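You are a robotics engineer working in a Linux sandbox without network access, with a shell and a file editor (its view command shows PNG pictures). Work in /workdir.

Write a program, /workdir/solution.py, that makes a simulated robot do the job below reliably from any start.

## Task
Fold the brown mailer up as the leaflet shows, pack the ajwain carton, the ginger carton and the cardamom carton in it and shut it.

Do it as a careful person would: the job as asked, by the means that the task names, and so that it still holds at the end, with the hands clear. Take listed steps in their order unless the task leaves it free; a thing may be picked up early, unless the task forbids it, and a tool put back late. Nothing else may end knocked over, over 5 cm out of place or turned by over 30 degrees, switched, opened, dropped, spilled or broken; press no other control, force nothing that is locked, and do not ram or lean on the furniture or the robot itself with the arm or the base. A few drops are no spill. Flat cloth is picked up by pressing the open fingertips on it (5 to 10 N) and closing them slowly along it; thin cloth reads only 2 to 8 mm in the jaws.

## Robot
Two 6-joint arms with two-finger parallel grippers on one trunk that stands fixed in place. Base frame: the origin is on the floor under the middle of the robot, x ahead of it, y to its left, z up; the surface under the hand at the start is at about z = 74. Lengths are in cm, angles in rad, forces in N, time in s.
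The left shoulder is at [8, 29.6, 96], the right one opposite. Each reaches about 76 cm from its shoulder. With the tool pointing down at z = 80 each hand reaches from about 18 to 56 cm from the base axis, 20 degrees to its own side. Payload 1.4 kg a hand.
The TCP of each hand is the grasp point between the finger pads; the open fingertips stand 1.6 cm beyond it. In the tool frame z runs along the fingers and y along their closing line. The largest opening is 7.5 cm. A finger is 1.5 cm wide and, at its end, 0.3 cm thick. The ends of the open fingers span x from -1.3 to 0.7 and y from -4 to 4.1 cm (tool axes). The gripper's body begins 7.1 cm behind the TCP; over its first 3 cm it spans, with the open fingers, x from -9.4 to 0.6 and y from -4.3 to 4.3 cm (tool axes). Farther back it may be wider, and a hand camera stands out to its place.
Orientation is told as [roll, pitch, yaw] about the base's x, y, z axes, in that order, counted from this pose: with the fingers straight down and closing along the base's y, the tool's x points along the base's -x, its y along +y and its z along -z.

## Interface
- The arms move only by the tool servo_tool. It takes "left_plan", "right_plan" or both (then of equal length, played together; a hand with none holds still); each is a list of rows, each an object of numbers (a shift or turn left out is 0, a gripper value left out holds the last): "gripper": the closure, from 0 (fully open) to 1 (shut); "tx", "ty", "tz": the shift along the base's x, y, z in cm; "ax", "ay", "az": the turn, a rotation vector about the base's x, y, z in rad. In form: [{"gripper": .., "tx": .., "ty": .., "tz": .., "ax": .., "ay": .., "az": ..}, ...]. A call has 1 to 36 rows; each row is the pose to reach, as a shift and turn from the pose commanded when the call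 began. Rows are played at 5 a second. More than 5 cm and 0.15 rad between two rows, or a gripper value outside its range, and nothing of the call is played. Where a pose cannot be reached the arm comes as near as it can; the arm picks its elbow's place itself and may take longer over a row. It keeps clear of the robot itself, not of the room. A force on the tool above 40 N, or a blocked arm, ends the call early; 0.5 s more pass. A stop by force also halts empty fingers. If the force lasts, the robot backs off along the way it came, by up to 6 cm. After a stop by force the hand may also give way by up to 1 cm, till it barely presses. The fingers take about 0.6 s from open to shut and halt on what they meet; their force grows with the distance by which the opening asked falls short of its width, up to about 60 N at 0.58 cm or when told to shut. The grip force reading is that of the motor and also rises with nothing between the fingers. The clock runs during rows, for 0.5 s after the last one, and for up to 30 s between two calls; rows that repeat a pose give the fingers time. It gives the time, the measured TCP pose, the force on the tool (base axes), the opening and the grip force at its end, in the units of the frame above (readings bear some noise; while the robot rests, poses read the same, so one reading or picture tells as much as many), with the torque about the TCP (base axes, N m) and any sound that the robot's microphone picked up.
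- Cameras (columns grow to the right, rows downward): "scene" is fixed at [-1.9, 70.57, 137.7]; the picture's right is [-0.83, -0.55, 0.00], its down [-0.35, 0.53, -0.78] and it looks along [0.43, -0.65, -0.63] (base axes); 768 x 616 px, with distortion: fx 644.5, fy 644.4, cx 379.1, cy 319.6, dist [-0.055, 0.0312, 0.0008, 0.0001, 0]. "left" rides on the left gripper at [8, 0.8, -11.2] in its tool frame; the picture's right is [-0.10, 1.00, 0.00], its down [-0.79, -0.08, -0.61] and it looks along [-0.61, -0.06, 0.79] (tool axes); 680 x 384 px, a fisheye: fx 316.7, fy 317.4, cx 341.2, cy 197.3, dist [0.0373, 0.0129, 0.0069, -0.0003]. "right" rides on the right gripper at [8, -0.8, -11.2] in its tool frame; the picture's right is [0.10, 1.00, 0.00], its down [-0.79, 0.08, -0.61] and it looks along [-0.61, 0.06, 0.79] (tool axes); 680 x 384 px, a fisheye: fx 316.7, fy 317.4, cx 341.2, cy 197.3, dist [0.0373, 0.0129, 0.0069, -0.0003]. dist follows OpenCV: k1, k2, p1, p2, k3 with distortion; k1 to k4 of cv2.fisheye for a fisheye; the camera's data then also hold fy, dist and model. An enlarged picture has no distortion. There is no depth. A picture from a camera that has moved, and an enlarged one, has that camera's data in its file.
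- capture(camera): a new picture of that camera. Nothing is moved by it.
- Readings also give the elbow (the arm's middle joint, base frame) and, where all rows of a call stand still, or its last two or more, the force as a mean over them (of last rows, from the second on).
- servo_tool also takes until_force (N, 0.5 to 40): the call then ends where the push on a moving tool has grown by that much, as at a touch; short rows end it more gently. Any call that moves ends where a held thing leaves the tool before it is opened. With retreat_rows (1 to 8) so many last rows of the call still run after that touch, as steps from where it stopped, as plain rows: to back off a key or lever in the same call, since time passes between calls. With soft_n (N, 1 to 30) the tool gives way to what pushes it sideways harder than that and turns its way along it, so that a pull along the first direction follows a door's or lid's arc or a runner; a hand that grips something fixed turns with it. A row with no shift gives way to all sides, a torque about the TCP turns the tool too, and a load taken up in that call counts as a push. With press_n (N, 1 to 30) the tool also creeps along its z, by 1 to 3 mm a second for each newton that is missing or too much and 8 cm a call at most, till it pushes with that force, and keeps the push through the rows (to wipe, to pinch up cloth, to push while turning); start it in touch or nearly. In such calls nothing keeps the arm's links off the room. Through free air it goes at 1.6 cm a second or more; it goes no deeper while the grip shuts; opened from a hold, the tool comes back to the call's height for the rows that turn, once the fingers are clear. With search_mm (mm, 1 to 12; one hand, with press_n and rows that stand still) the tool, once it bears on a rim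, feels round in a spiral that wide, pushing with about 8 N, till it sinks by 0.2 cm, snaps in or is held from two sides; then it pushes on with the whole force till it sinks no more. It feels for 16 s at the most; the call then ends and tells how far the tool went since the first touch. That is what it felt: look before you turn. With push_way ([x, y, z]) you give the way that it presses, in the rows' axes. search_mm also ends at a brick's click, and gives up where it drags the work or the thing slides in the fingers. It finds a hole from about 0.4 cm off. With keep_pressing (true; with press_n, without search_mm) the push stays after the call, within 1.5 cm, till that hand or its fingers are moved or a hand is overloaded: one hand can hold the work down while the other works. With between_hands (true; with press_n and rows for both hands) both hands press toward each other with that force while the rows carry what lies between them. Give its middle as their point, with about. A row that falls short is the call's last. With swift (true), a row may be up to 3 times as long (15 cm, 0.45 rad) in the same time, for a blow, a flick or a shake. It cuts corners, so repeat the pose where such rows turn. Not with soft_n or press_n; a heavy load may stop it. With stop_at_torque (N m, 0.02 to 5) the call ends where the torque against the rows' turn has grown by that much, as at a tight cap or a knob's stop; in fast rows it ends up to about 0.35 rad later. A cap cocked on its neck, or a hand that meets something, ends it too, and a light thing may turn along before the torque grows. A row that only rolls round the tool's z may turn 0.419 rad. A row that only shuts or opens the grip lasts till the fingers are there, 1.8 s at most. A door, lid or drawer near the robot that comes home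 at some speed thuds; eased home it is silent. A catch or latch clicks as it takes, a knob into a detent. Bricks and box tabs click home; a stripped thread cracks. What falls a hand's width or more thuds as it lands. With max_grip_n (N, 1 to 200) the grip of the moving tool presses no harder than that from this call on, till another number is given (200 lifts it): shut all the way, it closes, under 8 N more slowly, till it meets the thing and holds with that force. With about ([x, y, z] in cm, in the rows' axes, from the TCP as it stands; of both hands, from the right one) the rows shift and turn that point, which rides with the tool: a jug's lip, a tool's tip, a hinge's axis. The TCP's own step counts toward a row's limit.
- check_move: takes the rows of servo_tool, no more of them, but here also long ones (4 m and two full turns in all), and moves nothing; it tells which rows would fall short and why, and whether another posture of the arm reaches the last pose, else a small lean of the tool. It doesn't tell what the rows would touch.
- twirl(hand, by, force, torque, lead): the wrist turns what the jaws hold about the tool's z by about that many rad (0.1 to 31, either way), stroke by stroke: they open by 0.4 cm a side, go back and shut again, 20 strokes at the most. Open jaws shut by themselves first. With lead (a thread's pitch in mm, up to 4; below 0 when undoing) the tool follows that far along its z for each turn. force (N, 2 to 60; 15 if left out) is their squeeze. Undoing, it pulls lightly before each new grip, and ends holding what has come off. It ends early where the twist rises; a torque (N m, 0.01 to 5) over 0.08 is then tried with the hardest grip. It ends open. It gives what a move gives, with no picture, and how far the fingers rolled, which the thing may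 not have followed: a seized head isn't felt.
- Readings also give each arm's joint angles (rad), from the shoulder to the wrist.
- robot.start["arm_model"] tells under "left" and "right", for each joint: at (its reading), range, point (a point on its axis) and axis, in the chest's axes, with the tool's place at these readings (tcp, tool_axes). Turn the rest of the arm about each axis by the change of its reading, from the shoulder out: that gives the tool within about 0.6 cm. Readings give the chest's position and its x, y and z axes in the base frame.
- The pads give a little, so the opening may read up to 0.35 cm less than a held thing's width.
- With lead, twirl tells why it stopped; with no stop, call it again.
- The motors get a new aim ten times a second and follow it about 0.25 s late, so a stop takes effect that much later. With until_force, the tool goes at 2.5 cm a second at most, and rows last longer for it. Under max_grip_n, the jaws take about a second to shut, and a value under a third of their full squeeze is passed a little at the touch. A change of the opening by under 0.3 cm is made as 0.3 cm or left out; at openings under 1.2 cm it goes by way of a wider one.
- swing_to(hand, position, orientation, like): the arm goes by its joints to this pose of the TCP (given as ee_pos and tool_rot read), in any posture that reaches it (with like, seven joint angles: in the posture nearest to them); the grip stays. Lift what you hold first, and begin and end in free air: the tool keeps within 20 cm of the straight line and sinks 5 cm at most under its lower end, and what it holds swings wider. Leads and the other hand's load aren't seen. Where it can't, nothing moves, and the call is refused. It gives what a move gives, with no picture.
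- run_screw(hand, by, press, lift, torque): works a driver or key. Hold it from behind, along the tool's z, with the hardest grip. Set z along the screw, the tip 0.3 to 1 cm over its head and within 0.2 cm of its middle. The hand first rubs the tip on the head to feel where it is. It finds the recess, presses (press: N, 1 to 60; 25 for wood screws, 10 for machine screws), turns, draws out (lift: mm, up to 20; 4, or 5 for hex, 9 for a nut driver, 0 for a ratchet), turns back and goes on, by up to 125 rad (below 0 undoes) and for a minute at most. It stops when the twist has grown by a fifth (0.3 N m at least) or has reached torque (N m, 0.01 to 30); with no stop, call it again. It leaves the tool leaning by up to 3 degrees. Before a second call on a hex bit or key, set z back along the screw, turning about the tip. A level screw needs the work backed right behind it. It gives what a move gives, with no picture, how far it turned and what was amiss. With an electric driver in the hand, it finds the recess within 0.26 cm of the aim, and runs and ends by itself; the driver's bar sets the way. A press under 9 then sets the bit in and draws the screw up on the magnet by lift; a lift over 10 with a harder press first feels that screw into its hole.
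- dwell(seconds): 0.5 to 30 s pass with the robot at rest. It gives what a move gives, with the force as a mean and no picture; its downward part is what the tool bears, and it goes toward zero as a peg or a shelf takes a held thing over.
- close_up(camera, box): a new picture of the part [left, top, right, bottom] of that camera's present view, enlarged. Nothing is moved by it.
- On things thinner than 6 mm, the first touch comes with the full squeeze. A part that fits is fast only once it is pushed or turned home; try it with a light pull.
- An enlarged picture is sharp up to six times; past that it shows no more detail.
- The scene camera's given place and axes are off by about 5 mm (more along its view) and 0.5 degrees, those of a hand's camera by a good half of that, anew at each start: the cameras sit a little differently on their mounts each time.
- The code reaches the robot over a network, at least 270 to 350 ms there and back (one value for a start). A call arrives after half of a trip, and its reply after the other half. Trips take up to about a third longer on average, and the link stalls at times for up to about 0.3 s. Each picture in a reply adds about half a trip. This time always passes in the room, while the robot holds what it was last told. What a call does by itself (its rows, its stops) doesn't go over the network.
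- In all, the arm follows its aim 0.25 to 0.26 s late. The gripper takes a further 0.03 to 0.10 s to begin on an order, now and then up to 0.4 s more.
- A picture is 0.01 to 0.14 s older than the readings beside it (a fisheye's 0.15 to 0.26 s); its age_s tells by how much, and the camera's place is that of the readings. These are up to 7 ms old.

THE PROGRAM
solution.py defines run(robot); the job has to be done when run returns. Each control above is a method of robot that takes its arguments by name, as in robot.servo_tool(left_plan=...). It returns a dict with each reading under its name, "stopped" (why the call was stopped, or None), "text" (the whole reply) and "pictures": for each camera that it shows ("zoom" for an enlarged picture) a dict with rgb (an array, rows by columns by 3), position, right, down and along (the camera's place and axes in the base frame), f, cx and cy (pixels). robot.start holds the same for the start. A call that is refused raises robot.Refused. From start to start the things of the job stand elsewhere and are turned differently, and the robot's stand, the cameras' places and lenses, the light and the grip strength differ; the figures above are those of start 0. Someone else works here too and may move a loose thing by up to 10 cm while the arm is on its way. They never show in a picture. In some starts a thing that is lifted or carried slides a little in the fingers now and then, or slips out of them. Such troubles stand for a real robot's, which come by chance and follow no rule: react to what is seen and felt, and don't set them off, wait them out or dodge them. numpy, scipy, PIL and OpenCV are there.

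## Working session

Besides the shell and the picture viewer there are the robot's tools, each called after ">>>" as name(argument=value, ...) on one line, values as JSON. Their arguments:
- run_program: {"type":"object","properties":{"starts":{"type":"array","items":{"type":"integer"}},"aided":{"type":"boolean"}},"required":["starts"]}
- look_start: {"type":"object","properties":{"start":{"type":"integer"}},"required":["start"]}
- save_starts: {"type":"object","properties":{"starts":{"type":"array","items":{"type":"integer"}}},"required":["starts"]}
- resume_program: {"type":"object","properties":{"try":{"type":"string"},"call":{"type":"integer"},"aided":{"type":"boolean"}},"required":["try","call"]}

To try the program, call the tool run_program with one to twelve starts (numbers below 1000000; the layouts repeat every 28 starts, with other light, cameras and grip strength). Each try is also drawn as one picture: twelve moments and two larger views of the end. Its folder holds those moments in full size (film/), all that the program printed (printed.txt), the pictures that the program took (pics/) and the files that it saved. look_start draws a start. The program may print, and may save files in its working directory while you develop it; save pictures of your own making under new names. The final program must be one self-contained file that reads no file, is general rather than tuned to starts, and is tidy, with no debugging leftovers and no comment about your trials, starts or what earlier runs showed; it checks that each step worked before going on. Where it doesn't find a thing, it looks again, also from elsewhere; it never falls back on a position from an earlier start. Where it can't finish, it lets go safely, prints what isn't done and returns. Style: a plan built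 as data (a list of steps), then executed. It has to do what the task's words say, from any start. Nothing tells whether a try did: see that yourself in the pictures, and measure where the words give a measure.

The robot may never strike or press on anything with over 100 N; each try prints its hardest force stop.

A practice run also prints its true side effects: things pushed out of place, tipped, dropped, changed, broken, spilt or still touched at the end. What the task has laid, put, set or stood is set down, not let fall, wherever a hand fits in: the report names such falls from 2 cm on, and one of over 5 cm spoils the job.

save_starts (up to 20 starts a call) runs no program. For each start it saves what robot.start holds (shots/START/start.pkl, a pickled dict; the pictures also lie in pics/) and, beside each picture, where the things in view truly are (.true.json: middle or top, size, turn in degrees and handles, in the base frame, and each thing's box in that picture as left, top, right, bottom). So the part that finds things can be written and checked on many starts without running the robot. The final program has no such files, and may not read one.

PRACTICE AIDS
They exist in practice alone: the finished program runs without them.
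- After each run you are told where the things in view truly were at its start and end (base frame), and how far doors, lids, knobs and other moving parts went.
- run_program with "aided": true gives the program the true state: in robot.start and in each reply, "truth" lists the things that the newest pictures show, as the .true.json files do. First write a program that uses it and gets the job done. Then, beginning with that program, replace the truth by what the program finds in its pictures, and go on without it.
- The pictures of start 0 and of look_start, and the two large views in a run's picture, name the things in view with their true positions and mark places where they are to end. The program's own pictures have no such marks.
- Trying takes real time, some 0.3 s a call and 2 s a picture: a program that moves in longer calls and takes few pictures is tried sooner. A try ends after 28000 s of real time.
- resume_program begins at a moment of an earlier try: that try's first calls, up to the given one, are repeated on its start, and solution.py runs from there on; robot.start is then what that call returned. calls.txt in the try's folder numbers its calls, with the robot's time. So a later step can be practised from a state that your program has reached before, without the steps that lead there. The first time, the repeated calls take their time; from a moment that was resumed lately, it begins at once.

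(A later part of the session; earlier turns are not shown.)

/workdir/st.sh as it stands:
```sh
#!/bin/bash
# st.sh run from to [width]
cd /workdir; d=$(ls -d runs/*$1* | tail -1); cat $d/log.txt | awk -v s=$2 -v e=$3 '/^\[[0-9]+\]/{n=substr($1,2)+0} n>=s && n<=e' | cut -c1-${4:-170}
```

```bash
cd /workdir && cat src/model.py src/vision.py
```

```text
# ---- The mailer: panels in the flat blank (u along the box, v toward the lid, cm) ----
TABLE, CARD = 74.0, 0.3
def both(half): return half + [(-u, v) for u, v in half[::-1]]
def blank():
    """name: (parent, a point of the crease, the way from the crease into the panel, outline)"""
    P = {'base': (None, None, None, both([(9.84, -5.65), (9.84, 5.65)])),
         'front': ('base', (0, -5.65), (0, -1), both([(0, -11.9), (.7, -12.2), (1, -12.9), (9.49, -12.9), (9.49, -5.65)])),
         'back': ('base', (0, 5.65), (0, 1), both([(9.49, 5.65), (9.49, 12.96)])),
         'lid': ('back', (0, 12.96), (0, 1), both([(8.72, 12.96), (8.72, 23.91)])),
         'tuck': ('lid', (0, 23.91), (0, 1), both([(8.4, 23.91), (8.4, 28.5), (8.1, 29.5), (7.4, 30.2), (6.4, 30.5)]))}
    ear = [(9.49, 5.95), (14.45, 5.95), (14.8, 6.3), (14.8, 11.15), (12.3, 12.55), (9.49, 12.75)]
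    for s, side in ((-1, 'left'), (1, 'right')):
        for name, parent, at, outline in (
                ('front ear', 'front', 9.49, [(u, -v) for u, v in ear]),
                ('back ear', 'back', 9.49, ear),
                ('outer', 'base', 9.84, [(9.84, -5.75), (17.14, -5.75), (17.14, 5.75), (9.84, 5.75)]),
                ('top', side + ' outer', 17.14, [(17.14, -5.3), (17.82, -5.3), (17.82, 5.3), (17.14, 5.3)]),
                ('inner', side + ' top', 17.82, [(17.82, -5.3), (24.85, -5.1), (24.85, 5.1), (17.82, 5.3)]),
                ('wing', 'lid', 8.72, [(8.72, 13.15), (10.5, 13.5), (12.2, 14.4), (13.8, 15.85), (15.2, 17.85), (15.2, 20.9), (8.72, 23.2)])):
            P[side + ' ' + name] = (parent, (s * at, 0), (s, 0), [(s * u, v) for u, v in outline])
    return P
PANELS = blank()

def fold(angles):
    """Each panel's turn and shift from the flat blank, for crease angles in degrees."""
    T = {}
    for name, (parent, at, way, _) in PANELS.items():
        if parent is None:
            T[name] = np.eye(3), np.zeros(3)
            continue
        Q, c = turn(vec(way[1], -way[0], 0) * np.radians(angles.get(name, 0))), vec(*at, CARD / 2)
        R, t = T[parent]
        T[name] = R @ Q, t + R @ (c - Q @ c)
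    return T

def inside(poly, pts):
    poly = np.asarray(poly); a, b = poly[:, None], np.roll(poly, -1, 0)[:, None]
    x, y = pts[:, 0], pts[:, 1]
    cut = (a[..., 1] > y) != (b[..., 1] > y)
    at = a[..., 0] + (y - a[..., 1]) * (b[..., 0] - a[..., 0]) / (b[..., 1] - a[..., 1] + 1e-12)
    return (cut & (x < at)).sum(0) % 2 == 1

def rim(poly, gap):
    """Points along an outline, and the outward normals there."""
    poly = np.asarray(poly, float); nxt = np.roll(poly, -1, 0)
    way = np.sign(np.sum(poly[:, 0] * nxt[:, 1] - poly[:, 1] * nxt[:, 0]))
    P, N = [], []
    for a, b in zip(poly, nxt):
        if norm(b - a) < 1e-6: continue
        n, d = max(1, round(norm(b - a) / gap)), unit(b - a)
        P += [a + (b - a) * (i + .5) / n for i in range(n)]; N += [(way * d[1], -way * d[0])] * n
    return np.array(P), np.array(N)


NAMES = list(PANELS)


class RIM:
    """Points along the outlines of all panels."""
    parts = [rim(outline, 0.7) for *_, outline in PANELS.values()]
    panel = np.concatenate([[i] * len(p) for i, (p, _) in enumerate(parts)])
    point, normal = (np.pad(np.vstack(a), ((0, 0), (0, 1))) for a in zip(*parts))


class Box(dict):
    """The mailer's state: x, y and yaw of its base, and each crease's angle."""
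    def __init__(self, x=0, y=0, yaw=0):
        super().__init__(dict.fromkeys(NAMES[1:], 0.0), x=x, y=y, yaw=yaw)

    def changed(self, by):
        box = copy.copy(self)
        for k, d in by.items(): box[k] += d
        return box

    def but(self, values): return self.changed({k: v - self[k] for k, v in values.items()})

    @property
    def origin(self): return vec(self['x'], self['y'], TABLE)

    def panels(self):
        R = spin(self['yaw'])
        turns, shifts = map(np.array, zip(*fold(self).values()))
        return R @ turns, shifts @ R.T + self.origin

    def point(self, name, u, v, w=CARD / 2):
        R, t = (a[NAMES.index(name)] for a in self.panels())
        return R @ vec(u, v, w) + t

    def depth(self, eye, P, but=None):
        """How far each ray from the eye through P goes till it meets a panel."""
        rays = (P - eye) / norm(P - eye, axis=1)[:, None]
        out = np.full(len(P), np.inf)
        for i, (R, t) in enumerate(zip(*self.panels())):
            e, d = (eye - t) @ R, rays @ R
            far = (CARD / 2 - e[2]) / (d[:, 2] + 1e-12)
            hit = (far > 0) & inside(PANELS[NAMES[i]][3], e[:2] + d[:, :2] * far[:, None])
            out = np.where(hit & (but != i), np.minimum(out, far), out)
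        return out


# ---- Seeing ----
class View:
    """A picture with its camera's pose: `at` is its place, the rows of `axes` are right, down and along."""
    def __init__(self, picture, arm=None):
        self.lens = {k: picture.get(k) for k in ('f', 'fy', 'cx', 'cy', 'dist', 'model')}
        self.rgb = np.asarray(picture['rgb'])
        self.kinds = is_card(self.rgb), is_table(self.rgb)
        self.at, self.axes = vec(*picture['position']), np.array([picture[k] for k in ('right', 'down', 'along')], float)
        if arm:
            p, R = arm.reading
            self.hand, self.q, self.seat = arm.name, arm.q, ((self.at - p) @ R, self.axes @ R)
            self.at, self.axes = self.placed(arm.pose(), arm.mount)

    def placed(self, pose, mount):
        p, R = pose
        return p + R @ (self.seat[0] + mount[:3]), self.seat[1] @ (R @ turn(mount[3:])).T

    def moved(self, x):
        v = copy.copy(self)
        v.at, v.axes = self.at + x[:3], self.axes @ turn(x[3:]).T
        return v

    def pixel(self, P):
        x, y, z = np.moveaxis((P - self.at) @ self.axes.T, -1, 0)
        c = self.lens
        if c['model'] == 'fisheye':
            r = np.hypot(x, y) + 1e-9
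            t = np.arctan2(r, z)
            g = t * np.polyval([*c['dist'][3::-1], 1], t * t) / r
        else:
            z = np.maximum(z, 0.8 * np.hypot(x, y) + 1e-9)
            g = np.polyval([c['dist'][1], c['dist'][0], 1], (x * x + y * y) / z ** 2) / z
        return np.stack([x * g * c['f'] + c['cx'], y * g * (c['fy'] or c['f']) + c['cy']], -1)

    def colour(self, pixels):
        xy = np.atleast_3d(pixels).astype('f4') if pixels.ndim == 3 else pixels[None].astype('f4')
        out = cv2.remap(self.rgb, xy[..., 0], xy[..., 1], cv2.INTER_LINEAR).astype('f4')
        return out.reshape(pixels.shape[:-1] + (3,))


def chroma(rgb):
    """Red over blue, and green over the two, in logarithms."""
    r, g, b = np.moveaxis(np.log(rgb + 4.0), -1, 0)
    return r - b, g - (r + b) / 2


def is_card(rgb):
    warm, green = chroma(rgb)
    return (warm > 0.27) & (warm < 1.0) & (green > -0.02) & (green < 0.2)


def is_table(rgb):
    warm, green = chroma(rgb)
    return (warm < -0.12) & (warm > -0.75) & (np.abs(green) < 0.12)


CELL = 0.5
GRID = np.stack(np.meshgrid(np.arange(0, 105, CELL), np.arange(-72, 72, CELL), [TABLE], indexing='ij'), -1)[:, :, 0]


def spot_blank(views):
    """The best match of the flat blank's shape with the table as seen from above: a Box, and its score."""
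    seen = 0
    for v in views:
        rgb = v.colour(v.pixel(GRID))
        seen = seen + (is_card(rgb) * 1.0 - is_table(rgb)).astype('f4')
    seen, best, half = np.clip(seen, -1, 1), (-np.inf, None), 72
    for yaw in range(0, 360, 4):
        shape = np.zeros((2 * half + 1,) * 2, 'u1')
        for *_, outline in PANELS.values():
            cv2.fillPoly(shape, [np.rint((np.array(outline) @ spin(yaw)[:2, :2].T)[:, ::-1] / CELL + half).astype('i4')], 1)
        kernel = 2.0 * shape - cv2.dilate(shape, np.ones((15, 15)))
        score = cv2.filter2D(seen, -1, kernel.astype('f4'), borderType=cv2.BORDER_CONSTANT)[:140] / np.abs(kernel).sum()
        i = np.unravel_index(score.argmax(), score.shape)
        if score[i] > best[0]: best = score[i], Box(*GRID[i][:2], wrap(yaw))
    return best[::-1]


class Outline:
    """The edges of the mailer that a view shows: points on its panels, and their normals in the picture."""
    def __init__(self, view, box):
        T = box.panels()
        R, t = T[0][RIM.panel], T[1][RIM.panel]
        to_world = lambda local: np.einsum('nij,nj->ni', R, local) + t
        eye = np.einsum('nji,nj->ni', R, view.at - t) - RIM.point
        local = RIM.point + np.outer(((eye * RIM.normal).sum(1) > 0) != (eye[:, 2] > 0), UP * CARD)
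        P = to_world(local)
        at = view.pixel(P)
        along = view.pixel(to_world(local + np.cross(UP, RIM.normal) * 0.1)) - at
        normal = along[:, ::-1] * (1, -1) / (norm(along, axis=1)[:, None] + 1e-9)
        middle = RIM.point + UP * CARD / 2 - RIM.normal * 0.15
        sign = np.sign(((at - view.pixel(to_world(middle))) * normal).sum(1))[:, None]
        out = np.cross(P - view.at, np.einsum('nij,nj->ni', R, np.cross(UP, RIM.normal)))
        out *= (np.sign((out * (P - to_world(middle))).sum(1)) / (norm(out, axis=1) + 1e-9))[:, None]
        gap = box.depth(view.at, P + out * 0.5) - norm(P - view.at, axis=1)
        shown = box.depth(view.at, P, RIM.panel) > norm(P - view.at, axis=1) - 0.1
        keep = shown & (gap > 2.0) & (at > 4).all(1) & (at < vec(*view.rgb.shape[1::-1]) - 5).all(1)
        self.view, self.panel, self.local = view, RIM.panel[keep], local[keep]
        self.at, self.normal, self.free = at[keep], (normal * sign)[keep], np.isinf(gap[keep])

    def search(self, reach):
        """Looks along each normal for the step from card to table."""
        if not len(self.at):
            self.found, self.target = np.zeros(0, bool), self.at
            return
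        t = np.arange(-reach - 3, reach + 3.01, 0.5)
        rgb = self.view.colour(self.at[:, None] + self.normal[:, None] * t[:, None])
        warm, t = rgb[..., 0] - rgb[..., 2], t[6:-6]
        step = np.maximum(warm[:, 5:-7] - warm[:, 7:-5], 0) * is_card(rgb[:, :-12]) * is_table(rgb[:, 12:])
        liked = step * np.exp(-(t / reach) ** 2) * self.free[:, None]
        step = step * (np.abs(t - t[liked.argmax(1), None]) <= 1.5) + 1e-9
        self.found = liked.max(1) > 2
        self.target = self.at + self.normal * ((step @ t) / step.sum(1))[:, None]

    def misses(self, T, shift):
        i = self.found
        P = np.einsum('nij,nj->ni', T[0][self.panel[i]], self.local[i]) + T[1][self.panel[i]]
        return ((self.view_0.moved(shift).pixel(P) - self.target[i]) * self.normal[i]).sum(1)


def fit(views, box, loose, play=(0.15, 0.005), reaches=(12, 8, 5, 3)):
    """Fits the box's values named in loose, {name: how far it may be off}, to the edges in the views.
    Each camera may give by play (cm, rad). Returns the box, the cameras' shifts, the edges and the solution."""
    names, n = list(loose), len(loose)
    scale = np.r_[list(loose.values()), np.tile(np.repeat(play, 3), len(views))]
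    x = np.zeros(len(scale))
    split = lambda x: (box.changed(dict(zip(names, x[:n] * scale[:n]))), (x * scale)[n:].reshape(-1, 6))
    for reach in reaches:
        now, shifts = split(x)
        edges = [Outline(v.moved(s), now) for v, s in zip(views, shifts)]
        for e, v in zip(edges, views):
            e.view_0 = v
            e.search(reach)

        def misses(x):
            now, shifts = split(x)
            T = now.panels()
            m = np.concatenate([e.misses(T, s) for e, s in zip(edges, shifts)])
            soft = 0.3 + reach / 6
            return np.r_[np.sign(m) * np.sqrt(np.log1p((m / soft) ** 2)), x]
        solution = least_squares(misses, x, max_nfev=8, diff_step=None)
        x = solution.x
    return *split(x), edges, solution


def silhouette(view, box):
    """The mailer's shape in the picture."""
    T = box.panels()
    P = np.einsum('nij,nj->ni', T[0][RIM.panel], RIM.point + RIM.normal * 0.05 + UP * CARD / 2) + T[1][RIM.panel]
    pixels, shape = np.rint(view.pixel(P) * 8).astype('i4'), np.zeros(view.rgb.shape[:2], 'u1')
    for i in range(len(NAMES)): cv2.fillPoly(shape, [pixels[RIM.panel == i]], 1, shift=3)
    return shape.view(bool)


def likeness(views, box):
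    """The pixels of card, and the pixels of table, that the box would cover."""
    shapes = [silhouette(v, box) for v in views]
    return vec(*(sum(np.count_nonzero(s & v.kinds[k]) for v, s in zip(views, shapes)) for k in (0, 1)))


def likeliest(views, boxes):
    return max(boxes, key=lambda box: likeness(views, box) @ (1, -1))


def locate(views, box):
    """The box's pose: near the given one, or else wherever within 12 cm its shape suits best."""
    refine = lambda guess: fit(views, guess, dict(x=2, y=2, yaw=5), reaches=(20, 12, 6))[0]
    box = refine(box)
    card, table = likeness(views, box)
    if table < 0.03 * card: return box
    far = box
    for step, count, swing in ((4, 3, (0,)), (2, 1, (-30, -20, -10, 0, 10, 20, 30)), (1, 1, (-5, 0, 5))):
        shifts = step * np.arange(-count, count + 1)
        far = likeliest(views, [far.changed(dict(x=x, y=y, yaw=a)) for x in shifts for y in shifts for a in swing])
    return likeliest(views, [box, refine(far)])


def bends(box, name, sweep):
    """The ways that a crease might stand: anyhow, or near its angle. A side may be straight, curled, or stand in the box."""
    if not sweep: return [{name: box[name] + d} for d in (-16, -12, -8, -4, -2, 2, 4, 8, 12, 16)]
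    if not name.endswith('outer'): return [{name: a} for a in range(-75 * name.endswith(('ear', 'lid', 'wing')), 125, 5)]
    shapes = [(a, 2, 2) for a in range(0, 70, 5)] + [(a, *curl) for a in range(20, 75, 5) for curl in ((24, 2), (45, 5), (45, 66))] + [(90, 70, 110)]
    return [{name.replace('outer', part): a for part, a in zip(('outer', 'top', 'inner'), shape)} for shape in shapes]


def assess(views, box, changed):
    """The box as the views show it. The creases named may stand anyhow; those bent before may have given a little."""
    fixed = [name for hand in HANDS if box[f'{hand} outer'] > 80 for name in NAMES
             if name.startswith(hand) and 'wing' not in name or name in ('front', 'back') and box[f'{hand} top'] > 85]
    free = [name for name in NAMES[1:] if name in changed or box[name] and name not in fixed and not name.endswith(('top', 'inner', 'lid', 'tuck'))]
    box, guess = locate(views, box), box
    for first in (True, False):
        for name in free:
            options = [box] + [box.but(bend) for bend in bends(box, name, first and name in changed)]
            box = max(options, key=lambda b: likeness(views, b) @ (1, -1) - 4 * abs(b[name] - guess[name]) - 100 * (b != box))
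        box = fit(views, box, {**dict.fromkeys(free, 3), 'x': 1, 'y': 1, 'yaw': 2}, reaches=(8, 5, 3))[0]
    return box


# ---- The cartons: length, width, height, the way their colour lies in chroma, and from where on it is not the table's or card's ----
CARTONS = {'ajwain': (8.5, 5.0, 1.7, (1, 0), 1.05), 'ginger': (8.0, 4.8, 1.7, (-1, 0), 0.1), 'cardamom': (7.5, 4.5, 1.6, (0, 2.5), 0.25)}
LABEL = 0.87, 0.44           # share of a carton's top that its pale label takes


def find_carton(view, name, z=TABLE):
    """The x, y and yaw of a carton whose bottom is at height z, or None."""
    length, width, height, hue, least = CARTONS[name]
    colour = lambda P: view.colour(view.pixel(P + UP * (z + height - TABLE)))
    table = np.median(chroma(view.rgb[view.kinds[1]]), 1) if view.kinds[1].sum() > 500 else vec(-0.4, 0.03)
    rgb = colour(GRID)
    tint = np.stack(chroma(rgb), -1)
    score = np.clip((tint - table) @ hue - least, 0, 0.3) * (tint[..., 1] > -0.04) * (rgb.max(2) > 25)
    density = cv2.blur(score, (11, 11))
    a, b = length * LABEL[0] / 2, width * LABEL[1] / 2
    points, normals = rim([(a, b), (-a, b), (-a, -b), (a, -b)], 0.4)
    ends = normals[:, 0] != 0
    ring = lambda at, yaw, out: at + np.exp(1j * np.radians(yaw)) * ((points + out * normals) @ (1, 1j))
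    patch = np.stack(np.meshgrid(*[np.arange(-9, 9.01, 0.1)] * 2, [0.0]), -1)[:, :, 0]
    for _ in range(4):
        i = np.unravel_index(density.argmax(), density.shape)
        if density[i] < 0.01: break
        density[norm(GRID - GRID[i], axis=2) < 6] = 0
        near = cv2.GaussianBlur(colour(GRID[i] + patch), (0, 0), 0.7)
        pale = np.log(near.min(2) + 8)
        pick = lambda image, w: cv2.remap(image, *[(10 * np.atleast_2d(c) + 90).astype('f4') for c in (w.real, w.imag)], cv2.INTER_LINEAR)
        steps = lambda at, yaw: pick(pale, ring(at, yaw, -0.17)) - pick(pale, ring(at, yaw, 0.17))
        at, yaw = 0j, 0.0
        for span, count, swing, turns in ((3.3, 23, 90, 37), (0.4, 9, 6, 9), (0.1, 9, 1.5, 9)):
            x, y, t = (g.reshape(-1, 1) for g in np.meshgrid(*[np.linspace(-span, span, count)] * 2, np.linspace(-swing, swing, turns)))
            best = np.tanh(steps(at + x + 1j * y, yaw + t) / (0.1 if span > 1 else 0.5)).sum(1).argmax()
            at, yaw = at + x[best, 0] + 1j * y[best, 0], yaw + t[best, 0]
        sharp = steps(at, yaw)[0] > 0.03
        border, label = (np.median(chroma(pick(near, ring(at, yaw, out)[~ends])[0]), 1) for out in (0.8, -0.25))
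        hues = {other: (border - label) @ size[3] for other, size in CARTONS.items()}
        if sharp.mean() > 0.85 and sharp[ends].mean() > 0.6 and hues[name] > 0.15 and hues[name] == max(hues.values()):
            return vec(GRID[i][0] + at.real, GRID[i][1] + at.imag, wrap(yaw, 180))
```

```bash
cd /workdir && sed -n 281,298p src/job.py; ./st.sh 101_start41 7 10 200; ls runs/101_start41 runs/101_start41/pics | head -80 | tr '\n' ' '
```

```text
    def put_back(self):
        """A carton that is still in the jaws goes back to where it was taken."""
        (hand, name, way), self.load = self.load, None
        if abs(self.arm[hand].width - CARTONS[name][1]) > 0.5: return
        aim = self.arm[hand].aim
        if abs(aim.p[1] - self.box['y']) < 16: self.leave_box(hand)
        self.go(hand, way.but(UP * 5, gap=0), step=2.5, carrying=True)
        self.put(hand, name, way, 2)

    def free_spots(self, hand, name):
        """Places at this hand's side, best first: on bare table, clear of the folding and of the other cartons."""
        self.go(hand, Way((33, 42 * SIDE[hand], TABLE + 20), stance(hand, 0, -8, 0), GAPE), hold=1)
        views = [self.bot.photo(camera) for camera in (hand, 'scene')]
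        patch = np.stack(np.meshgrid(np.arange(-5.5, 6), np.arange(-4, 5), [TABLE]), -1).reshape(-1, 3)
        others = [pose for other, pose in self.cartons.items() if other != name]

        def cost(spot):
[7] raise the back wall call 188 t=309
  holding left 25
  under |r 2.1,29.4,0.5 P-0,-3,-2
  short 9.8 push 12 felt 21 F11.6 B143.2
  short 8.3 push 14 felt 19 F11.6 B144.9
  short 6.8 push 16 felt 20 F11.6 B146.6
  short 5.3 push 19 felt 23 F11.6 B148.0
  short 2.4 push 22 felt 21 F11.6 B151.5
  short -1.0 push 22 felt 20 F11.6 B156.2
  short -0.8 push 20 felt 15 F11.6 B156.6
  short -0.7 push 17 felt 15 F11.6 B156.6
  short -0.2 push 15 felt 12 F11.6 B156.6
  held M0.1,-0.4 y0 B=157 Lid=-30 Tk=16 lbe=-63 lw=-3 rbe=-63 |l -1.9,-0.9,0.5 P0,1,-24 |r 1.8,0.2,3.1 P1,-6,-14
  look10 40.1,7.2,195 leak0.3 err 0.1,-0.1,-0.5 B:87/92 lbe:-27/-35
  end M0.1,-0.1 y0 B=92 Lid=-13 Tk=11 lbe=-35 lw=-1 rbe=-35
[8] raise the front wall call 214 t=372
STOP stopped in row 25 (right hand): the force on the tool passed its limit at 129 N (the readings are from after the stop); the comman
  holding right 24
  under M0.1,0.8 y-1 B=79 Lid=-14 lbe=-31 rbe=-30 |l 2.9,-11.6,0.4 P0,0,-0 |r -1.1,3.4,0.6 e1.9,0.8,0.2 P-1,-1,-25
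  short 1.9 push 12 felt 14 F141.6 B79.2
  short -0.1 push 12 felt 12 F144.2 B79.2
  short -0.4 push 12 felt 12 F144.7 B79.2
  short -0.3 push 12 felt 11 F144.8 B79.2
  short -0.6 push 12 felt 10 F145.1 B79.2
  short -0.6 push 10 felt 9 F145.1 B79.2
  short -0.2 push 7 felt 7 F145.0 B79.2
  short -0.3 push 7 felt 6 F144.9 B79.2
  short 0.1 push 7 felt 7 F144.6 B79.2
  held F=145 lfe=-23 rfe=-23 |l 3.0,-0.7,3.4 P-0,5,-7
  look11 40.9,6.5,194 leak0.2 err 0.4,0,-0.8 F:117/86 lfe:-23/-11 rfe:-22/-11
TROUBLE the front stands at 117 degrees
  fail M0.4,-0.2 y1 F=86 lfe=-11 rfe=-11
  look12 40.8,6.5,194 leak0.1 err 0.4,-0.1,-0.9 F:116/86 lfe:-23/-11 rfe:-21/-11
STOP stopped in row 25 (right hand): the force on the tool passed its limit at 58 N (the readings are from after the stop); the command
STOP stopped in row 1 (right hand): the force on the tool passed its limit at 40 N (the readings are from after the stop); the commande
STOP stopped in row 5 (right hand): the force on the tool passed its limit at 40 N (the readings are from after the stop); the commande
TROUBLE a move ended early: stopped in row 5 (right hand): the force on the tool passed its limit at 40 N (the readings are from after the stop); the commanded pose is now the measured one
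  fail M0.8,0.5 y1 B=77 lbe=-26 rbe=-25 |l 3.1,-15.6,7.9 P0,0,0 |r -0.4,3.8,0.5 e0.6,0.3,-0.9 P-0,0,3
  look13 40.5,5.8,195 leak0.1 err 0.4,0,-0.6 F:115/86 lfe:-23/-11 rfe:-21/-11
STOP stopped in row 25 (right hand): the force on the tool passed its limit at 40 N (the readings are from after the stop); the command
  holding right 24
  short 1.7 push 12 felt 14 F146.8 B77.3
  short 0.7 push 12 felt 14 F148.0 B77.3
  short -0.6 push 13 felt 15 F149.1 B77.3
  short -0.8 push 10 felt 10 F149.5 B77.3
  short -0.1 push 8 felt 7 F149.4 B77.3
  short 0.0 push 8 felt 8 F149.2 B77.3
  short -0.1 push 8 felt 7 F149.4 B77.3
  short -0.1 push 8 felt 6 F149.3 B77.3
  short -0.1 push 8 felt 6 F149.3 B77.3
  held M0.4,0 y1 F=149 lfe=-38 rfe=-38 |l 2.8,-0.4,3.6 P1,3,-7 |r -2.9,2.3,0.5 P0,0,-22
  look14 40.5,5.6,194 leak0.2 err 0.4,-0.2,-0.7
  end M0.3,-0.2 y1 F=89 lfe=-20 rfe=-20
[9] turn the box to face the robot call 290 t=533
  squeezed 0.26 M0.4,-0.1 y-0 rbe=-28 |r 4.0,-5.8,4.9 P-0,0,-0
  look15 40.4,-0.3,269 leak0.3 err 0.2,-0.2,-0.7
  end M-0.2,-0.2 y1 B=80 lbe=-31
[10] fold in the left front ear call 301 t=559
  holding right 23
  over F=81 lfe=153 |l -6.0,-3.6,1.8 e0.1,-0.5,-0.3 P1,-0,0 |r 3.9,-1.0,0.4 P1,-0,-22
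  look16 40.5,-0.2,269 leak0.2 err 0.3,-0.2,-0.8
  end M-0.2,-0.3 y1 lfe=89
runs/101_start41: calls.txt ck0.pkl ck1.pkl ck10.pkl ck11.pkl ck12.pkl ck13.pkl ck14.pkl ck15.pkl ck16.pkl ck17.pkl ck18.pkl ck19.pkl ck2.pkl ck20.pkl ck21.pkl ck22.pkl ck23.pkl ck24.pkl ck25.pkl ck26.pkl ck27.pkl ck3.pkl ck4.pkl ck5.pkl ck6.pkl ck7.pkl ck8.pkl ck9.pkl film film.png log.txt look01.pkl look02.pkl look03.pkl look04.pkl look05.pkl look06.pkl look07.pkl look08.pkl look09.pkl look10.pkl look11.pkl look12.pkl look13.pkl look14.pkl look15.pkl look16.pkl look17.pkl look18.pkl look19.pkl look20.pkl look21.pkl look22.pkl look23.pkl look24.pkl look25.pkl look26.pkl look27.pkl look28.pkl look29.pkl look30.pkl look31.pkl look32.pkl look33.pkl pics printed.txt solution.py  runs/101_start41/pics: 000_left.json 000_left.png 000_right.json 000_right.png 000_scene.json 000_scene.png 002_scene.json 002_scene.png 003_left.json 
```

```bash
cd /workdir && ./st.sh 101_start34 7 15 200
```

```text
[7] raise the back wall call 215 t=361
  holding left 24
  under Tk=16 |r 1.9,29.1,0.6 e-0.1,-0.4,0.3 P-0,-2,-1
  short 7.0 push 12 felt 18 F12.1 B140.0
  short 5.5 push 14 felt 20 F12.1 B142.3
  short 4.8 push 16 felt 19 F12.1 B143.2
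  short 3.1 push 19 felt 21 F12.1 B145.1
  short 1.2 push 20 felt 23 F12.1 B147.4
  short 1.4 push 21 felt 22 F12.1 B147.6
  short 1.4 push 22 felt 22 F12.1 B147.7
  short 1.3 push 22 felt 21 F12.1 B148.0
  short 0.8 push 22 felt 21 F12.1 B148.3
  held M-0.3,-1.3 y1 B=149 Lid=-24 lbe=-35 rbe=-35 |l -2.3,-1.6,0.3 e-0.3,-0.7,-0.1 P1,6,-27 |r 2.0,0.3,3.2 P-0,-10,-21
  look9 40.0,8.1,-154 leak0.1 err 0.0,-0.2,-0.6 B:93/87 Lid:-14/-4
  end M-0.1,-0.2 y1 B=87 Lid=-4 Tk=12 lbe=-17 rbe=-17
[8] raise the front wall call 241 t=425
  holding right 24
  under F=14 B=75 |l 2.8,-11.8,0.1 P0,1,0 |r -1.1,2.8,0.5 e1.9,0.2,0.1 P-1,0,-22
  short 2.8 push 12 felt 15 F145.3 B75.0
  short -0.3 push 13 felt 15 F148.5 B75.0
  short -1.7 push 13 felt 12 F149.9 B75.0
  short -1.9 push 10 felt 8 F150.1 B75.0
  short -1.7 push 7 felt 6 F149.9 B75.0
  short -1.2 push 5 felt 5 F149.7 B75.0
  short -1.1 push 5 felt 6 F149.6 B75.0
  short -1.1 push 5 felt 5 F149.6 B75.0
  short -1.0 push 5 felt 5 F149.5 B75.0
  held F=150 lfe=-40 rfe=-40 |l 2.9,-0.7,3.3 P0,3,-5
  look10 40.4,8.1,-155 leak0.1 err 0.4,-0.2,-0.8 B:81/75 Lid:-14/-4
  end M0.3,-0.3 y1 F=89 lfe=-21 rfe=-21
[9] turn the box to face the robot call 265 t=484
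  squeezed 0.23 M0.2,0.0 y1 |r 4.1,-5.5,4.8 P0,-0,1
  look11 40.2,-0.3,-90 leak0.1 err 0.1,-0.3,-0.2 Lid:-14/-4
  end M-0.3,-0.1 y0
[10] fold in the left front ear call 275 t=508
  holding right 24
  over M0.7,1.2 y-8 F=99 lfe=13 |l -6.5,-4.1,1.4 e-0.5,-1.1,-0.7 P3,-0,-1 |r 4.6,-0.5,0.4 e0.4,0.2,0 P-0,-1,-22
  look12 41.8,-1.1,-100 leak0.0 err 0.2,-0.2,-0.8 Lid:-14/-4 lfe:86/11
  end M-0.2,-0.2 y1 F=89 lfe=11
[11] fold in the left back ear call 288 t=552
  squeezed 0.27 M-0.2,0 y1 |r 4.2,-5.8,4.9 P-0,-0,0
  look13 40.5,-0.4,-91 leak0.0 err 0.1,-0.2,-0.2 Lid:-14/-4 lfe:85/11
  holding right 24
  over M-0.2,-0.1 y0 B=73 lbe=154 |l -6.2,4.1,2.1 e-0.1,0.5,0.0 P1,0,-1 |r 4.0,-1.0,0.4 P0,0,-22
  look14 40.6,-0.3,-91 leak0.0 err 0.2,-0.1,-0.2 Lid:-14/-4 lfe:83/11
  end M-0.1,-0.2 y0 lbe=90
[12] fold in the right front ear call 311 t=612
  holding left 23
  over F=82 rfe=152 |l -4.3,-0.9,0.2 P-0,-0,-22 |r 6.0,-3.6,1.8 e-0.1,-0.5,-0.3 P0,-1,1
  look15 40.6,-0.2,-91 leak0.0 err 0.2,0,0.0 Lid:-14/-4 lfe:82/11 lbe:85/90
  end M0,-0.2 y-0 rfe=89
[13] fold in the right back ear call 324 t=656
  holding left 23
  over rbe=157 |l -4.3,-0.8,0.2 P-0,-0,-22 |r 6.1,4.0,2.1 P-1,1,-1
  look16 40.7,-0.3,-91 leak0.1 err 0.3,-0.1,0.0 Lid:-14/-4 lfe:81/11 lbe:85/90
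  end M-0.1,-0.3 y-0 rbe=92
[14] lift the edge of the left side call 337 t=699
  squeezed 0.39 M-0.1,0.3 y1 F=87 |l -27.5,-3.0,0.9 P-0,1,0 |r 4.1,-5.7,4.9 P0,0,0
  holding right 26
  bent M0.2,0.3 y-0 F=72 lt=11 li=-1 |l -18.8,2.8,10.1 e0.4,0,0 P-0,-0,-1 |r 4.1,-1.0,0.4 P1,-0,-22
  look17 41.2,-0.7,-92 leak0.1 err 0.2,-0.3,-0.8 Lid:-14/-4 lfe:80/11 lbe:84/90 lt:2/9 li:2/-2
TROUBLE the left outer stands at 2 degrees
  fail M-0.2,-0.2 y1 lt=9
  look18 41.3,-0.7,-92 leak0.2 err 0.2,-0.2,-0.8 Lid:-14/-4 lfe:78/11 lbe:83/90 lt:2/9 li:2/-2
  squeezed 0.0 M-1.1,1.7 y6 F=63 B=75 |l -27.7,-2.7,0.8 P0,0,0 |r 3.9,-5.5,5.0 P-0,-0,-0
  holding right 24
  bent M0.5,-0.8 y1 F=72 lt=11 |l -18.8,2.9,10.3 P0,0,-1 |r 4.0,-1.0,0.4 P1,-0,-21
  look19 40.7,-1.4,-91 leak0.2 err 0.2,-0.3,-0.3 Lid:-14/-4 lfe:76/11 lbe:82/90 lt:2/10 li:2/-2
TROUBLE the left outer stands at 2 degrees
  fail M-0.3,-0.2 y0 lt=10
  look20 40.7,-1.4,-91 leak0.2 err 0.2,-0.3,-0.2 Lid:-14/-4 lfe:74/11 lbe:82/90 lt:2/10 li:2/-2
  squeezed 0.0 M-1.0,1.4 y3 F=64 |l -27.6,-3.2,0.7 e-0.1,-0.4,-0.3 P1,1,-1 |r 4.0,-5.7,4.8 P0,-0,1
  holding right 23
  bent M0.6,-0.8 y-1 F=72 lt=12 |l -18.8,2.7,10.2 e0.4,-0.1,0.1 P-0,-0,-1 |r 3.8,-0.9,0.4 e-0.4,-0.2,0 P1,-0,-21
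  look21 40.1,-2.3,-92 leak0.2 err 0.2,-0.3,-0.5 Lid:-14/-4 lfe:73/11 lbe:81/90 lt:2/10 li:2/-2 rfe:92/89
TROUBLE the left outer stands at 2 degrees
  fail M-0.3,-0.2 y1 lt=10
  look22 40.1,-2.2,-92 leak0.1 err 0.2,-0.2,-0.5 Lid:-14/-4 lfe:72/11 lbe:80/90 lt:2/10 li:2/-2 rfe:93/89
  squeezed 0.27 M-0.5,0.2 y2 F=89 |r 3.9,-5.5,5.3 P-0,-0,-1
  look23 40.5,-0.1,-91 leak0.1 err 0.2,-0.2,-0.9 Lid:-14/-4 lfe:70/11 lbe:80/90 lt:2/10
  squeezed 0.27 M-0.2,0.1 y1 F=90 |l -27.5,-3.2,0.9 e0,-0.4,-0.1 P1,0,0 |r 3.8,-5.6,5.2 P-0,0,-1
  holding right 23
  bent M-0.1,0.1 y1 F=75 lt=16 |l -18.9,2.7,10.4 P1,1,-0 |r 4.0,-1.0,0.4 P1,0,-22
  look24 40.9,-0.3,-91 leak0.1 err 0.3,-0.3,-0.8 Lid:-14/-4 lfe:68/11 lbe:79/90 lo:4/-0 lt:2/12
TROUBLE the left outer stands at 4 degrees
  fail M-0.3,-0.3 y1 lt=12
FAIL Trouble('the left outer stands at 4 degrees')
  fail
```

```bash
cd /workdir && for d in runs/101_* runs/098_*; do echo "== $d"; ./st.sh $(basename $d) 7 8 170 | grep -E "^  (look|end|under|STOP)|^STOP" | sed -n '2,6p' ; done; sed -n '214,222p' runs/101_start41/calls.txt | cut -c1-250
```

```text
== runs/101_start29
  look9 40.7,-7.1,-15 leak3.2 err -0.2,0.2,-0.2 B:89/94 rbe:-27/-40
  end M0.2,-0.1 y0 B=94 Lid=-15 Tk=11 lbe=-40 rbe=-40 rw=-1
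  under M0.3,0.1 y0 B=81 lbe=-39 rbe=-39 |l 3.0,2.6,0.9 e0,0.0,0.5 P-0,0,-22 |r -3.3,-11.7,0.1 P0,1,-0
  look10 41.1,-7.0,-14 leak3.2 err 0.1,0.0,-0.1 rbe:-29/-38
  end M-0.1,-0.1 y0 F=88 Lid=-17 lfe=-16 rfe=-16
== runs/101_start31
  look8 40.5,7.1,-158 leak0.0 err 0,0.0,0.5 lbe:-27/-39
  end M0,0.0 y-1 B=93 Lid=-15 Tk=12 lbe=-39 lw=-1 rbe=-39
  under B=81 |l 2.8,-11.7,0.2 P-0,2,-0 |r -2.9,2.4,0.9 e0.1,-0.2,0.5 P-1,-0,-25
  look9 40.7,7.1,-158 leak0.0 err 0.2,0.0,0.6 lbe:-31/-39
  end M0.2,-0.1 y-1 F=90 lfe=-26 rfe=-26
== runs/101_start32
  look9 41.6,7.2,-156 leak0.2 err -0.1,0.1,-0.4 lbe:-26/-42
  end M0,0.1 y0 B=94 Lid=-18 Tk=12 lbe=-42 lw=-1 rbe=-42
  under M0,0.2 y0 B=81 rbe=-40 |l 3.1,-11.6,0.3 P0,-1,1 |r -2.5,2.8,1.2 e0.5,0.2,0.8 P-1,-0,-25
  look10 41.9,7.0,-156 leak0.3 err 0.2,0,-0.3 Lid:-14/-19 lbe:-27/-41
  end M0.1,-0.1 y0 F=90 Lid=-19 lfe=-27 lbe=-41 rfe=-27
== runs/101_start34
  look9 40.0,8.1,-154 leak0.1 err 0.0,-0.2,-0.6 B:93/87 Lid:-14/-4
  end M-0.1,-0.2 y1 B=87 Lid=-4 Tk=12 lbe=-17 rbe=-17
  under F=14 B=75 |l 2.8,-11.8,0.1 P0,1,0 |r -1.1,2.8,0.5 e1.9,0.2,0.1 P-1,0,-22
  look10 40.4,8.1,-155 leak0.1 err 0.4,-0.2,-0.8 B:81/75 Lid:-14/-4
  end M0.3,-0.3 y1 F=89 lfe=-21 rfe=-21
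== runs/101_start36
STOP stopped in row 6 (right hand): the force on the tool passed its limit at 40 N (the readings are from after the stop); the commande
  look8 41.0,7.2,-159 leak0.1 err 0.1,0,0.3 lbe:-27/-38
  end M0.1,0 y-0 B=92 Lid=-15 Tk=12 lbe=-38 rbe=-38
  under M0.1,0.4 y-0 B=80 Lid=-17 lbe=-35 rbe=-35 |l 3.0,-11.6,0.3 P-0,-0,1 |r -3.1,2.7,0.7 P1,0,-22
  look9 41.5,6.9,-159 leak0.4 err 0.4,0.1,0.3 lbe:-28/-35
== runs/101_start37
  look7 41.9,8.6,-163 leak0.2 err 0.2,-0.1,-0.2 lbe:-26/-35
  end M0.1,-0.1 y0 B=92 Lid=-13 Tk=11 lbe=-35 rbe=-35
  under M0.2,0.3 y0 B=79 lbe=-32 rbe=-32 |l 3.1,-11.5,0.3 e0.1,0.4,0 P-0,-1,1 |r -3.0,2.4,0.6 P-0,0,-23
  look8 42.4,8.2,-163 leak0.6 err 0.5,-0.1,-0.3 lbe:-27/-32
  end M0.4,-0.2 y0 F=87 Lid=-15 lfe=-13 rfe=-13
== runs/101_start41
  look10 40.1,7.2,195 leak0.3 err 0.1,-0.1,-0.5 B:87/92 lbe:-27/-35
  end M0.1,-0.1 y0 B=92 Lid=-13 Tk=11 lbe=-35 lw=-1 rbe=-35
STOP stopped in row 25 (right hand): the force on the tool passed its limit at 129 N (the readings are from after the stop); the comman
  under M0.1,0.8 y-1 B=79 Lid=-14 lbe=-31 rbe=-30 |l 2.9,-11.6,0.4 P0,0,-0 |r -1.1,3.4,0.6 e1.9,0.8,0.2 P-1,-1,-25
  look11 40.9,6.5,194 leak0.2 err 0.4,0,-0.8 F:117/86 lfe:-23/-11 rfe:-22/-11
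== runs/101_start44
  look9 41.7,-7.0,-14 leak0.1 err 0.0,0.3,-0.0 rbe:-26/-36
  end M0.0,-0.3 y0 B=92 Lid=-15 Tk=11 lbe=-36 rbe=-36
  under M0,-0.2 y0 F=14 B=80 lbe=-34 rbe=-33 |l 3.4,2.4,0.7 e0.4,-0.2,0.3 P-0,-0,-23 |r -3.2,-11.7,0.3 P0,1,0
  look10 42.0,-7.0,-14 leak0.1 err 0.4,0.1,0.1 rbe:-27/-33
  end M-0.3,-0.2 y-0 F=90 lfe=-27 rfe=-27
== runs/101_start47
  look7 41.2,-5.7,-20 leak0.1 err 0.2,-0.1,0.1 rbe:-26/-37
  end M-0.2,0 y-0 B=93 Lid=-13 Tk=11 lbe=-37 rbe=-37
  under M-0.1,0.4 y-0 B=80 lbe=-33 rbe=-34 |l 3.0,2.4,0.7 P-0,0,-22 |r -3.1,-11.7,0.0 P0,0,1
  look8 41.7,-5.3,-19 leak0.3 err 0.5,-0.1,0.2 rbe:-26/-34
  end M-0.5,-0.1 y-0 F=86 lfe=-12 rfe=-12
== runs/101_start54
  look11 41.0,7.1,196 leak0.6 err 0,-0.2,-0.1 lbe:-27/-36
  end M-0.1,-0.2 y0 B=92 Lid=-15 Tk=11 lbe=-36 rbe=-36
  under M-0.1,0.1 y0 B=80 lbe=-34 rbe=-34 |l 3.0,-11.6,0.2 P0,-0,1 |r -3.2,2.5,0.7 P-0,-0,-24
  look12 41.4,6.9,196 leak0.4 err 0.2,-0.1,-0.1 lbe:-28/-34
  end M0.2,-0.2 y0 F=89 Lid=-16 lfe=-18 rfe=-18
== runs/098_start0
  look8 40.7,-7.0,-24 leak0.0 err -0.1,-0.1,-0.3 rbe:-27/-38
  end M0.0,0.1 y0 B=92 Lid=-17 Tk=12 lbe=-38 rbe=-38
  under M0.0,0.3 y0 B=80 lbe=-37 rbe=-37 |l 3.2,2.5,0.9 e0.2,-0.1,0.5 P0,-0,-24 |r -3.0,-11.5,0.3 e0,0.4,0.0 P0,-2,1
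  look9 41.2,-6.8,-24 leak0.1 err 0.3,0,-0.5 Lid:-14/-18 rbe:-29/-37
  end M-0.3,-0.1 y1 F=89 lfe=-21 rfe=-21
== runs/098_start12
  look7 40.3,-9.1,-23 leak0.1 err 0.1,0.1,0.4 B:90/86 Lid:-14/-8
  end M-0.1,-0.1 y-0 B=86 Lid=-8 Tk=11 lbe=-15 rbe=-15
  under F=14 B=75 |l 3.2,2.5,0.7 P-2,1,-20 |r -3.0,-11.8,0.3 P-0,1,-0
  look8 40.4,-9.0,-23 leak0.1 err 0.2,0.1,0.5 B:79/75 Lid:-14/-8
  end M-0.2,-0.2 y-0 F=89 lfe=-20 rfe=-20
== runs/098_start21
  look7 41.6,-7.6,-21 leak0.2 err 0,0,0.6 rbe:-28/-36
  end M0.0,0.1 y-1 B=92 Lid=-13 Tk=11 lbe=-36 rbe=-36
  under M0,0.4 y-1 B=80 lbe=-33 rbe=-33 |l 3.2,2.6,0.8 e0.2,0.1,0.4 P0,-0,-24 |r -2.9,-11.7,0.4 P0,2,-0
  look8 42.1,-7.3,-21 leak0.2 err 0.4,-0.1,0.7 rbe:-29/-33
  end M-0.4,-0.1 y-1 F=89 Lid=-14 lfe=-20 rfe=-20
== runs/098_start5
  look9 40.6,7.6,-156 leak0.1 err -0.1,-0.1,0.9 lbe:-29/-38
  end M-0.1,-0.1 y-1 B=92 Lid=-16 Tk=12 lbe=-38 rbe=-38
  under M-0.1,0.2 y-1 F=13 B=80 lbe=-36 rbe=-36 |l 2.8,-11.7,0.3 P0,1,-0 |r -3.1,2.5,0.8 e-0.1,0,0.4 P1,0,-22
  look10 40.9,7.4,-156 leak0.2 err 0.1,-0.1,-0.1 lbe:-33/-36
  end M0.0,-0.1 y0 F=90 lfe=-25 rfe=-25
214 372.4 s capture
215 377.4 s servo_tool
216 383.7 s servo_tool
217 384.8 s swing_to
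218 385.8 s swing_to
219 386.8 s servo_tool
220 389.2 s servo_tool
221 390.2 s servo_tool
222 391.6 s servo_tool
```

```bash
cd /workdir && cat dry.py | head -70; ls runs/101_start41/pics | grep zoom; ls runs/101_start34/pics | grep zoom
```

```text
#!/usr/bin/env python3
"""Runs the built solution.py against a perfect robot with no world: finds reach errors. dry.py [starts]"""
import pickle, sys, os, json, glob, numpy as np
src=open('/workdir/solution.py').read(); os.makedirs('/tmp/dry',exist_ok=True); os.chdir('/tmp/dry')
for start in sys.argv[1:] or ['23']:
  g={'__name__':'s'}; exec(compile(src,'solution.py','exec'),g); globals().update({k:g[k] for k in ('vec','Box','HULL','STAND','CARTONS')})
  st=pickle.load(open(f'/workdir/shots/{start}/start.pkl','rb'))
  T={t['name']:t for f in glob.glob(f'/workdir/shots/{start}/pics/*.true.json') for t in json.load(open(f))['things']}
  class R:
    class Refused(Exception): pass
    start=dict(st,text='')
    def __getattr__(s,n): return lambda **k: dict(text='',stopped=None,pictures=st['pictures'])
  worst={}; step=['']; rowsn=[0]; notes=[]
  def play(self,rows,options):
    self.clicks+=1; rowsn[0]+=max(map(len,rows.values()))*.2+.85
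    for h,part in rows.items():
        a=self.arm[h]
        for row in part:
            q=row[2]; m=np.abs(q-a.true.limits.T).min(0); j=int(m.argmin()); w=row[1]
            if m[j]<worst.get((step[0],h),(0.03,))[0]: worst[step[0],h]=(round(float(m[j]),2),j+1,np.round(w.p))
            H=HULL.copy(); H[:,1]=np.where(np.abs(H[:,1])>6,np.sign(H[:,1])*(w.gap/2+2.85),H[:,1])
            c=(np.abs(H@w.R.T+w.tcp)-STAND).max(1).min()
            if c<worst.get((step[0],h,'stand'),(-0.5,))[0]: worst[step[0],h,'stand']=(round(float(c),1),np.round(w.p))
        a.sent,a.aim,a.goal,a.loaded,a.lag=part[-1]; a.q=a.goal; a.width=max(a.aim.gap,0.3); a.felt=25
  def log(*a):
    if a and str(a[0]).startswith('['): step[0]=a[0].split(']')[0][1:]
    if a and a[0] in('FAIL','TROUBLE'):
        print(start,step[0],*a)
        if os.environ.get('TB'): import traceback; traceback.print_exc(); tb=sys.exc_info()[2]
        while os.environ.get('TB') and tb.tb_next: tb=tb.tb_next
        if os.environ.get('TB'): L=tb.tb_frame.f_locals; print(L.get('goal'),L.get('miss'),L['w'].R,L['self'].true.limits.T)
  J=g['Folder']; g['Bot'].play=play; g['log']=log; g['FAILS']=0
  for n in('trace','peek','snap','report_carton'): g[n]=lambda *a,**k:None
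  def survey(s):
    s.park(); m=T['brown mailer']; s.box=Box(*m['centre'][:2],m['yaw']); s.cartons.update({n:vec(*T[n+' carton']['centre'][:2],T[n+' carton']['yaw']) for n in CARTONS}); job[0]=s
  job=[None]
  def look(s,e=()): job[0]=s; s.bot.move({h:[s.post(h)] for h in g['HANDS']}); s.box=s.box.but(dict(e))
  def squeeze(s,h,w,f,width): s.go(h,w,hold=4); s.arm[h].width=width; return True
  def draw(s,h,n,f=J.draw_in): notes.append('draw '+n); f(s,h,n)
  def put(s,h,n,w,r,f=J.put): notes.append(f'{n[:3]}{np.round(w.p[:2]).astype(int)}') if abs(w.p[1])>20 else 0; f(s,h,n,w,r)
  g['PLAN'][0]=g['Step']('s',survey); packs=[]; J.packed=lambda s,n: packs.append(n) or packs.count(n)>1; J.look=look; J.squeeze=squeeze; J.in_jaws=lambda *a:None; J.draw_in=draw; J.put=put
  g['find_carton']=lambda v,n,z=0: job[0].cartons[n].copy()
  g['run'](R())
  print(start,'last',step[0],f'{rowsn[0]:.0f}s',*notes,*[f'\n    {k} {v}' for k,v in worst.items()])
281_zoom.json
281_zoom.png
298_zoom.json
298_zoom.png
558_zoom.json
558_zoom.png
728_zoom.json
728_zoom.png
076_zoom.json
076_zoom.png
404_zoom.json
404_zoom.png
430_zoom.json
430_zoom.png
457_zoom.json
457_zoom.png
493_zoom.json
493_zoom.png
496_zoom.json
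496_zoom.png
```

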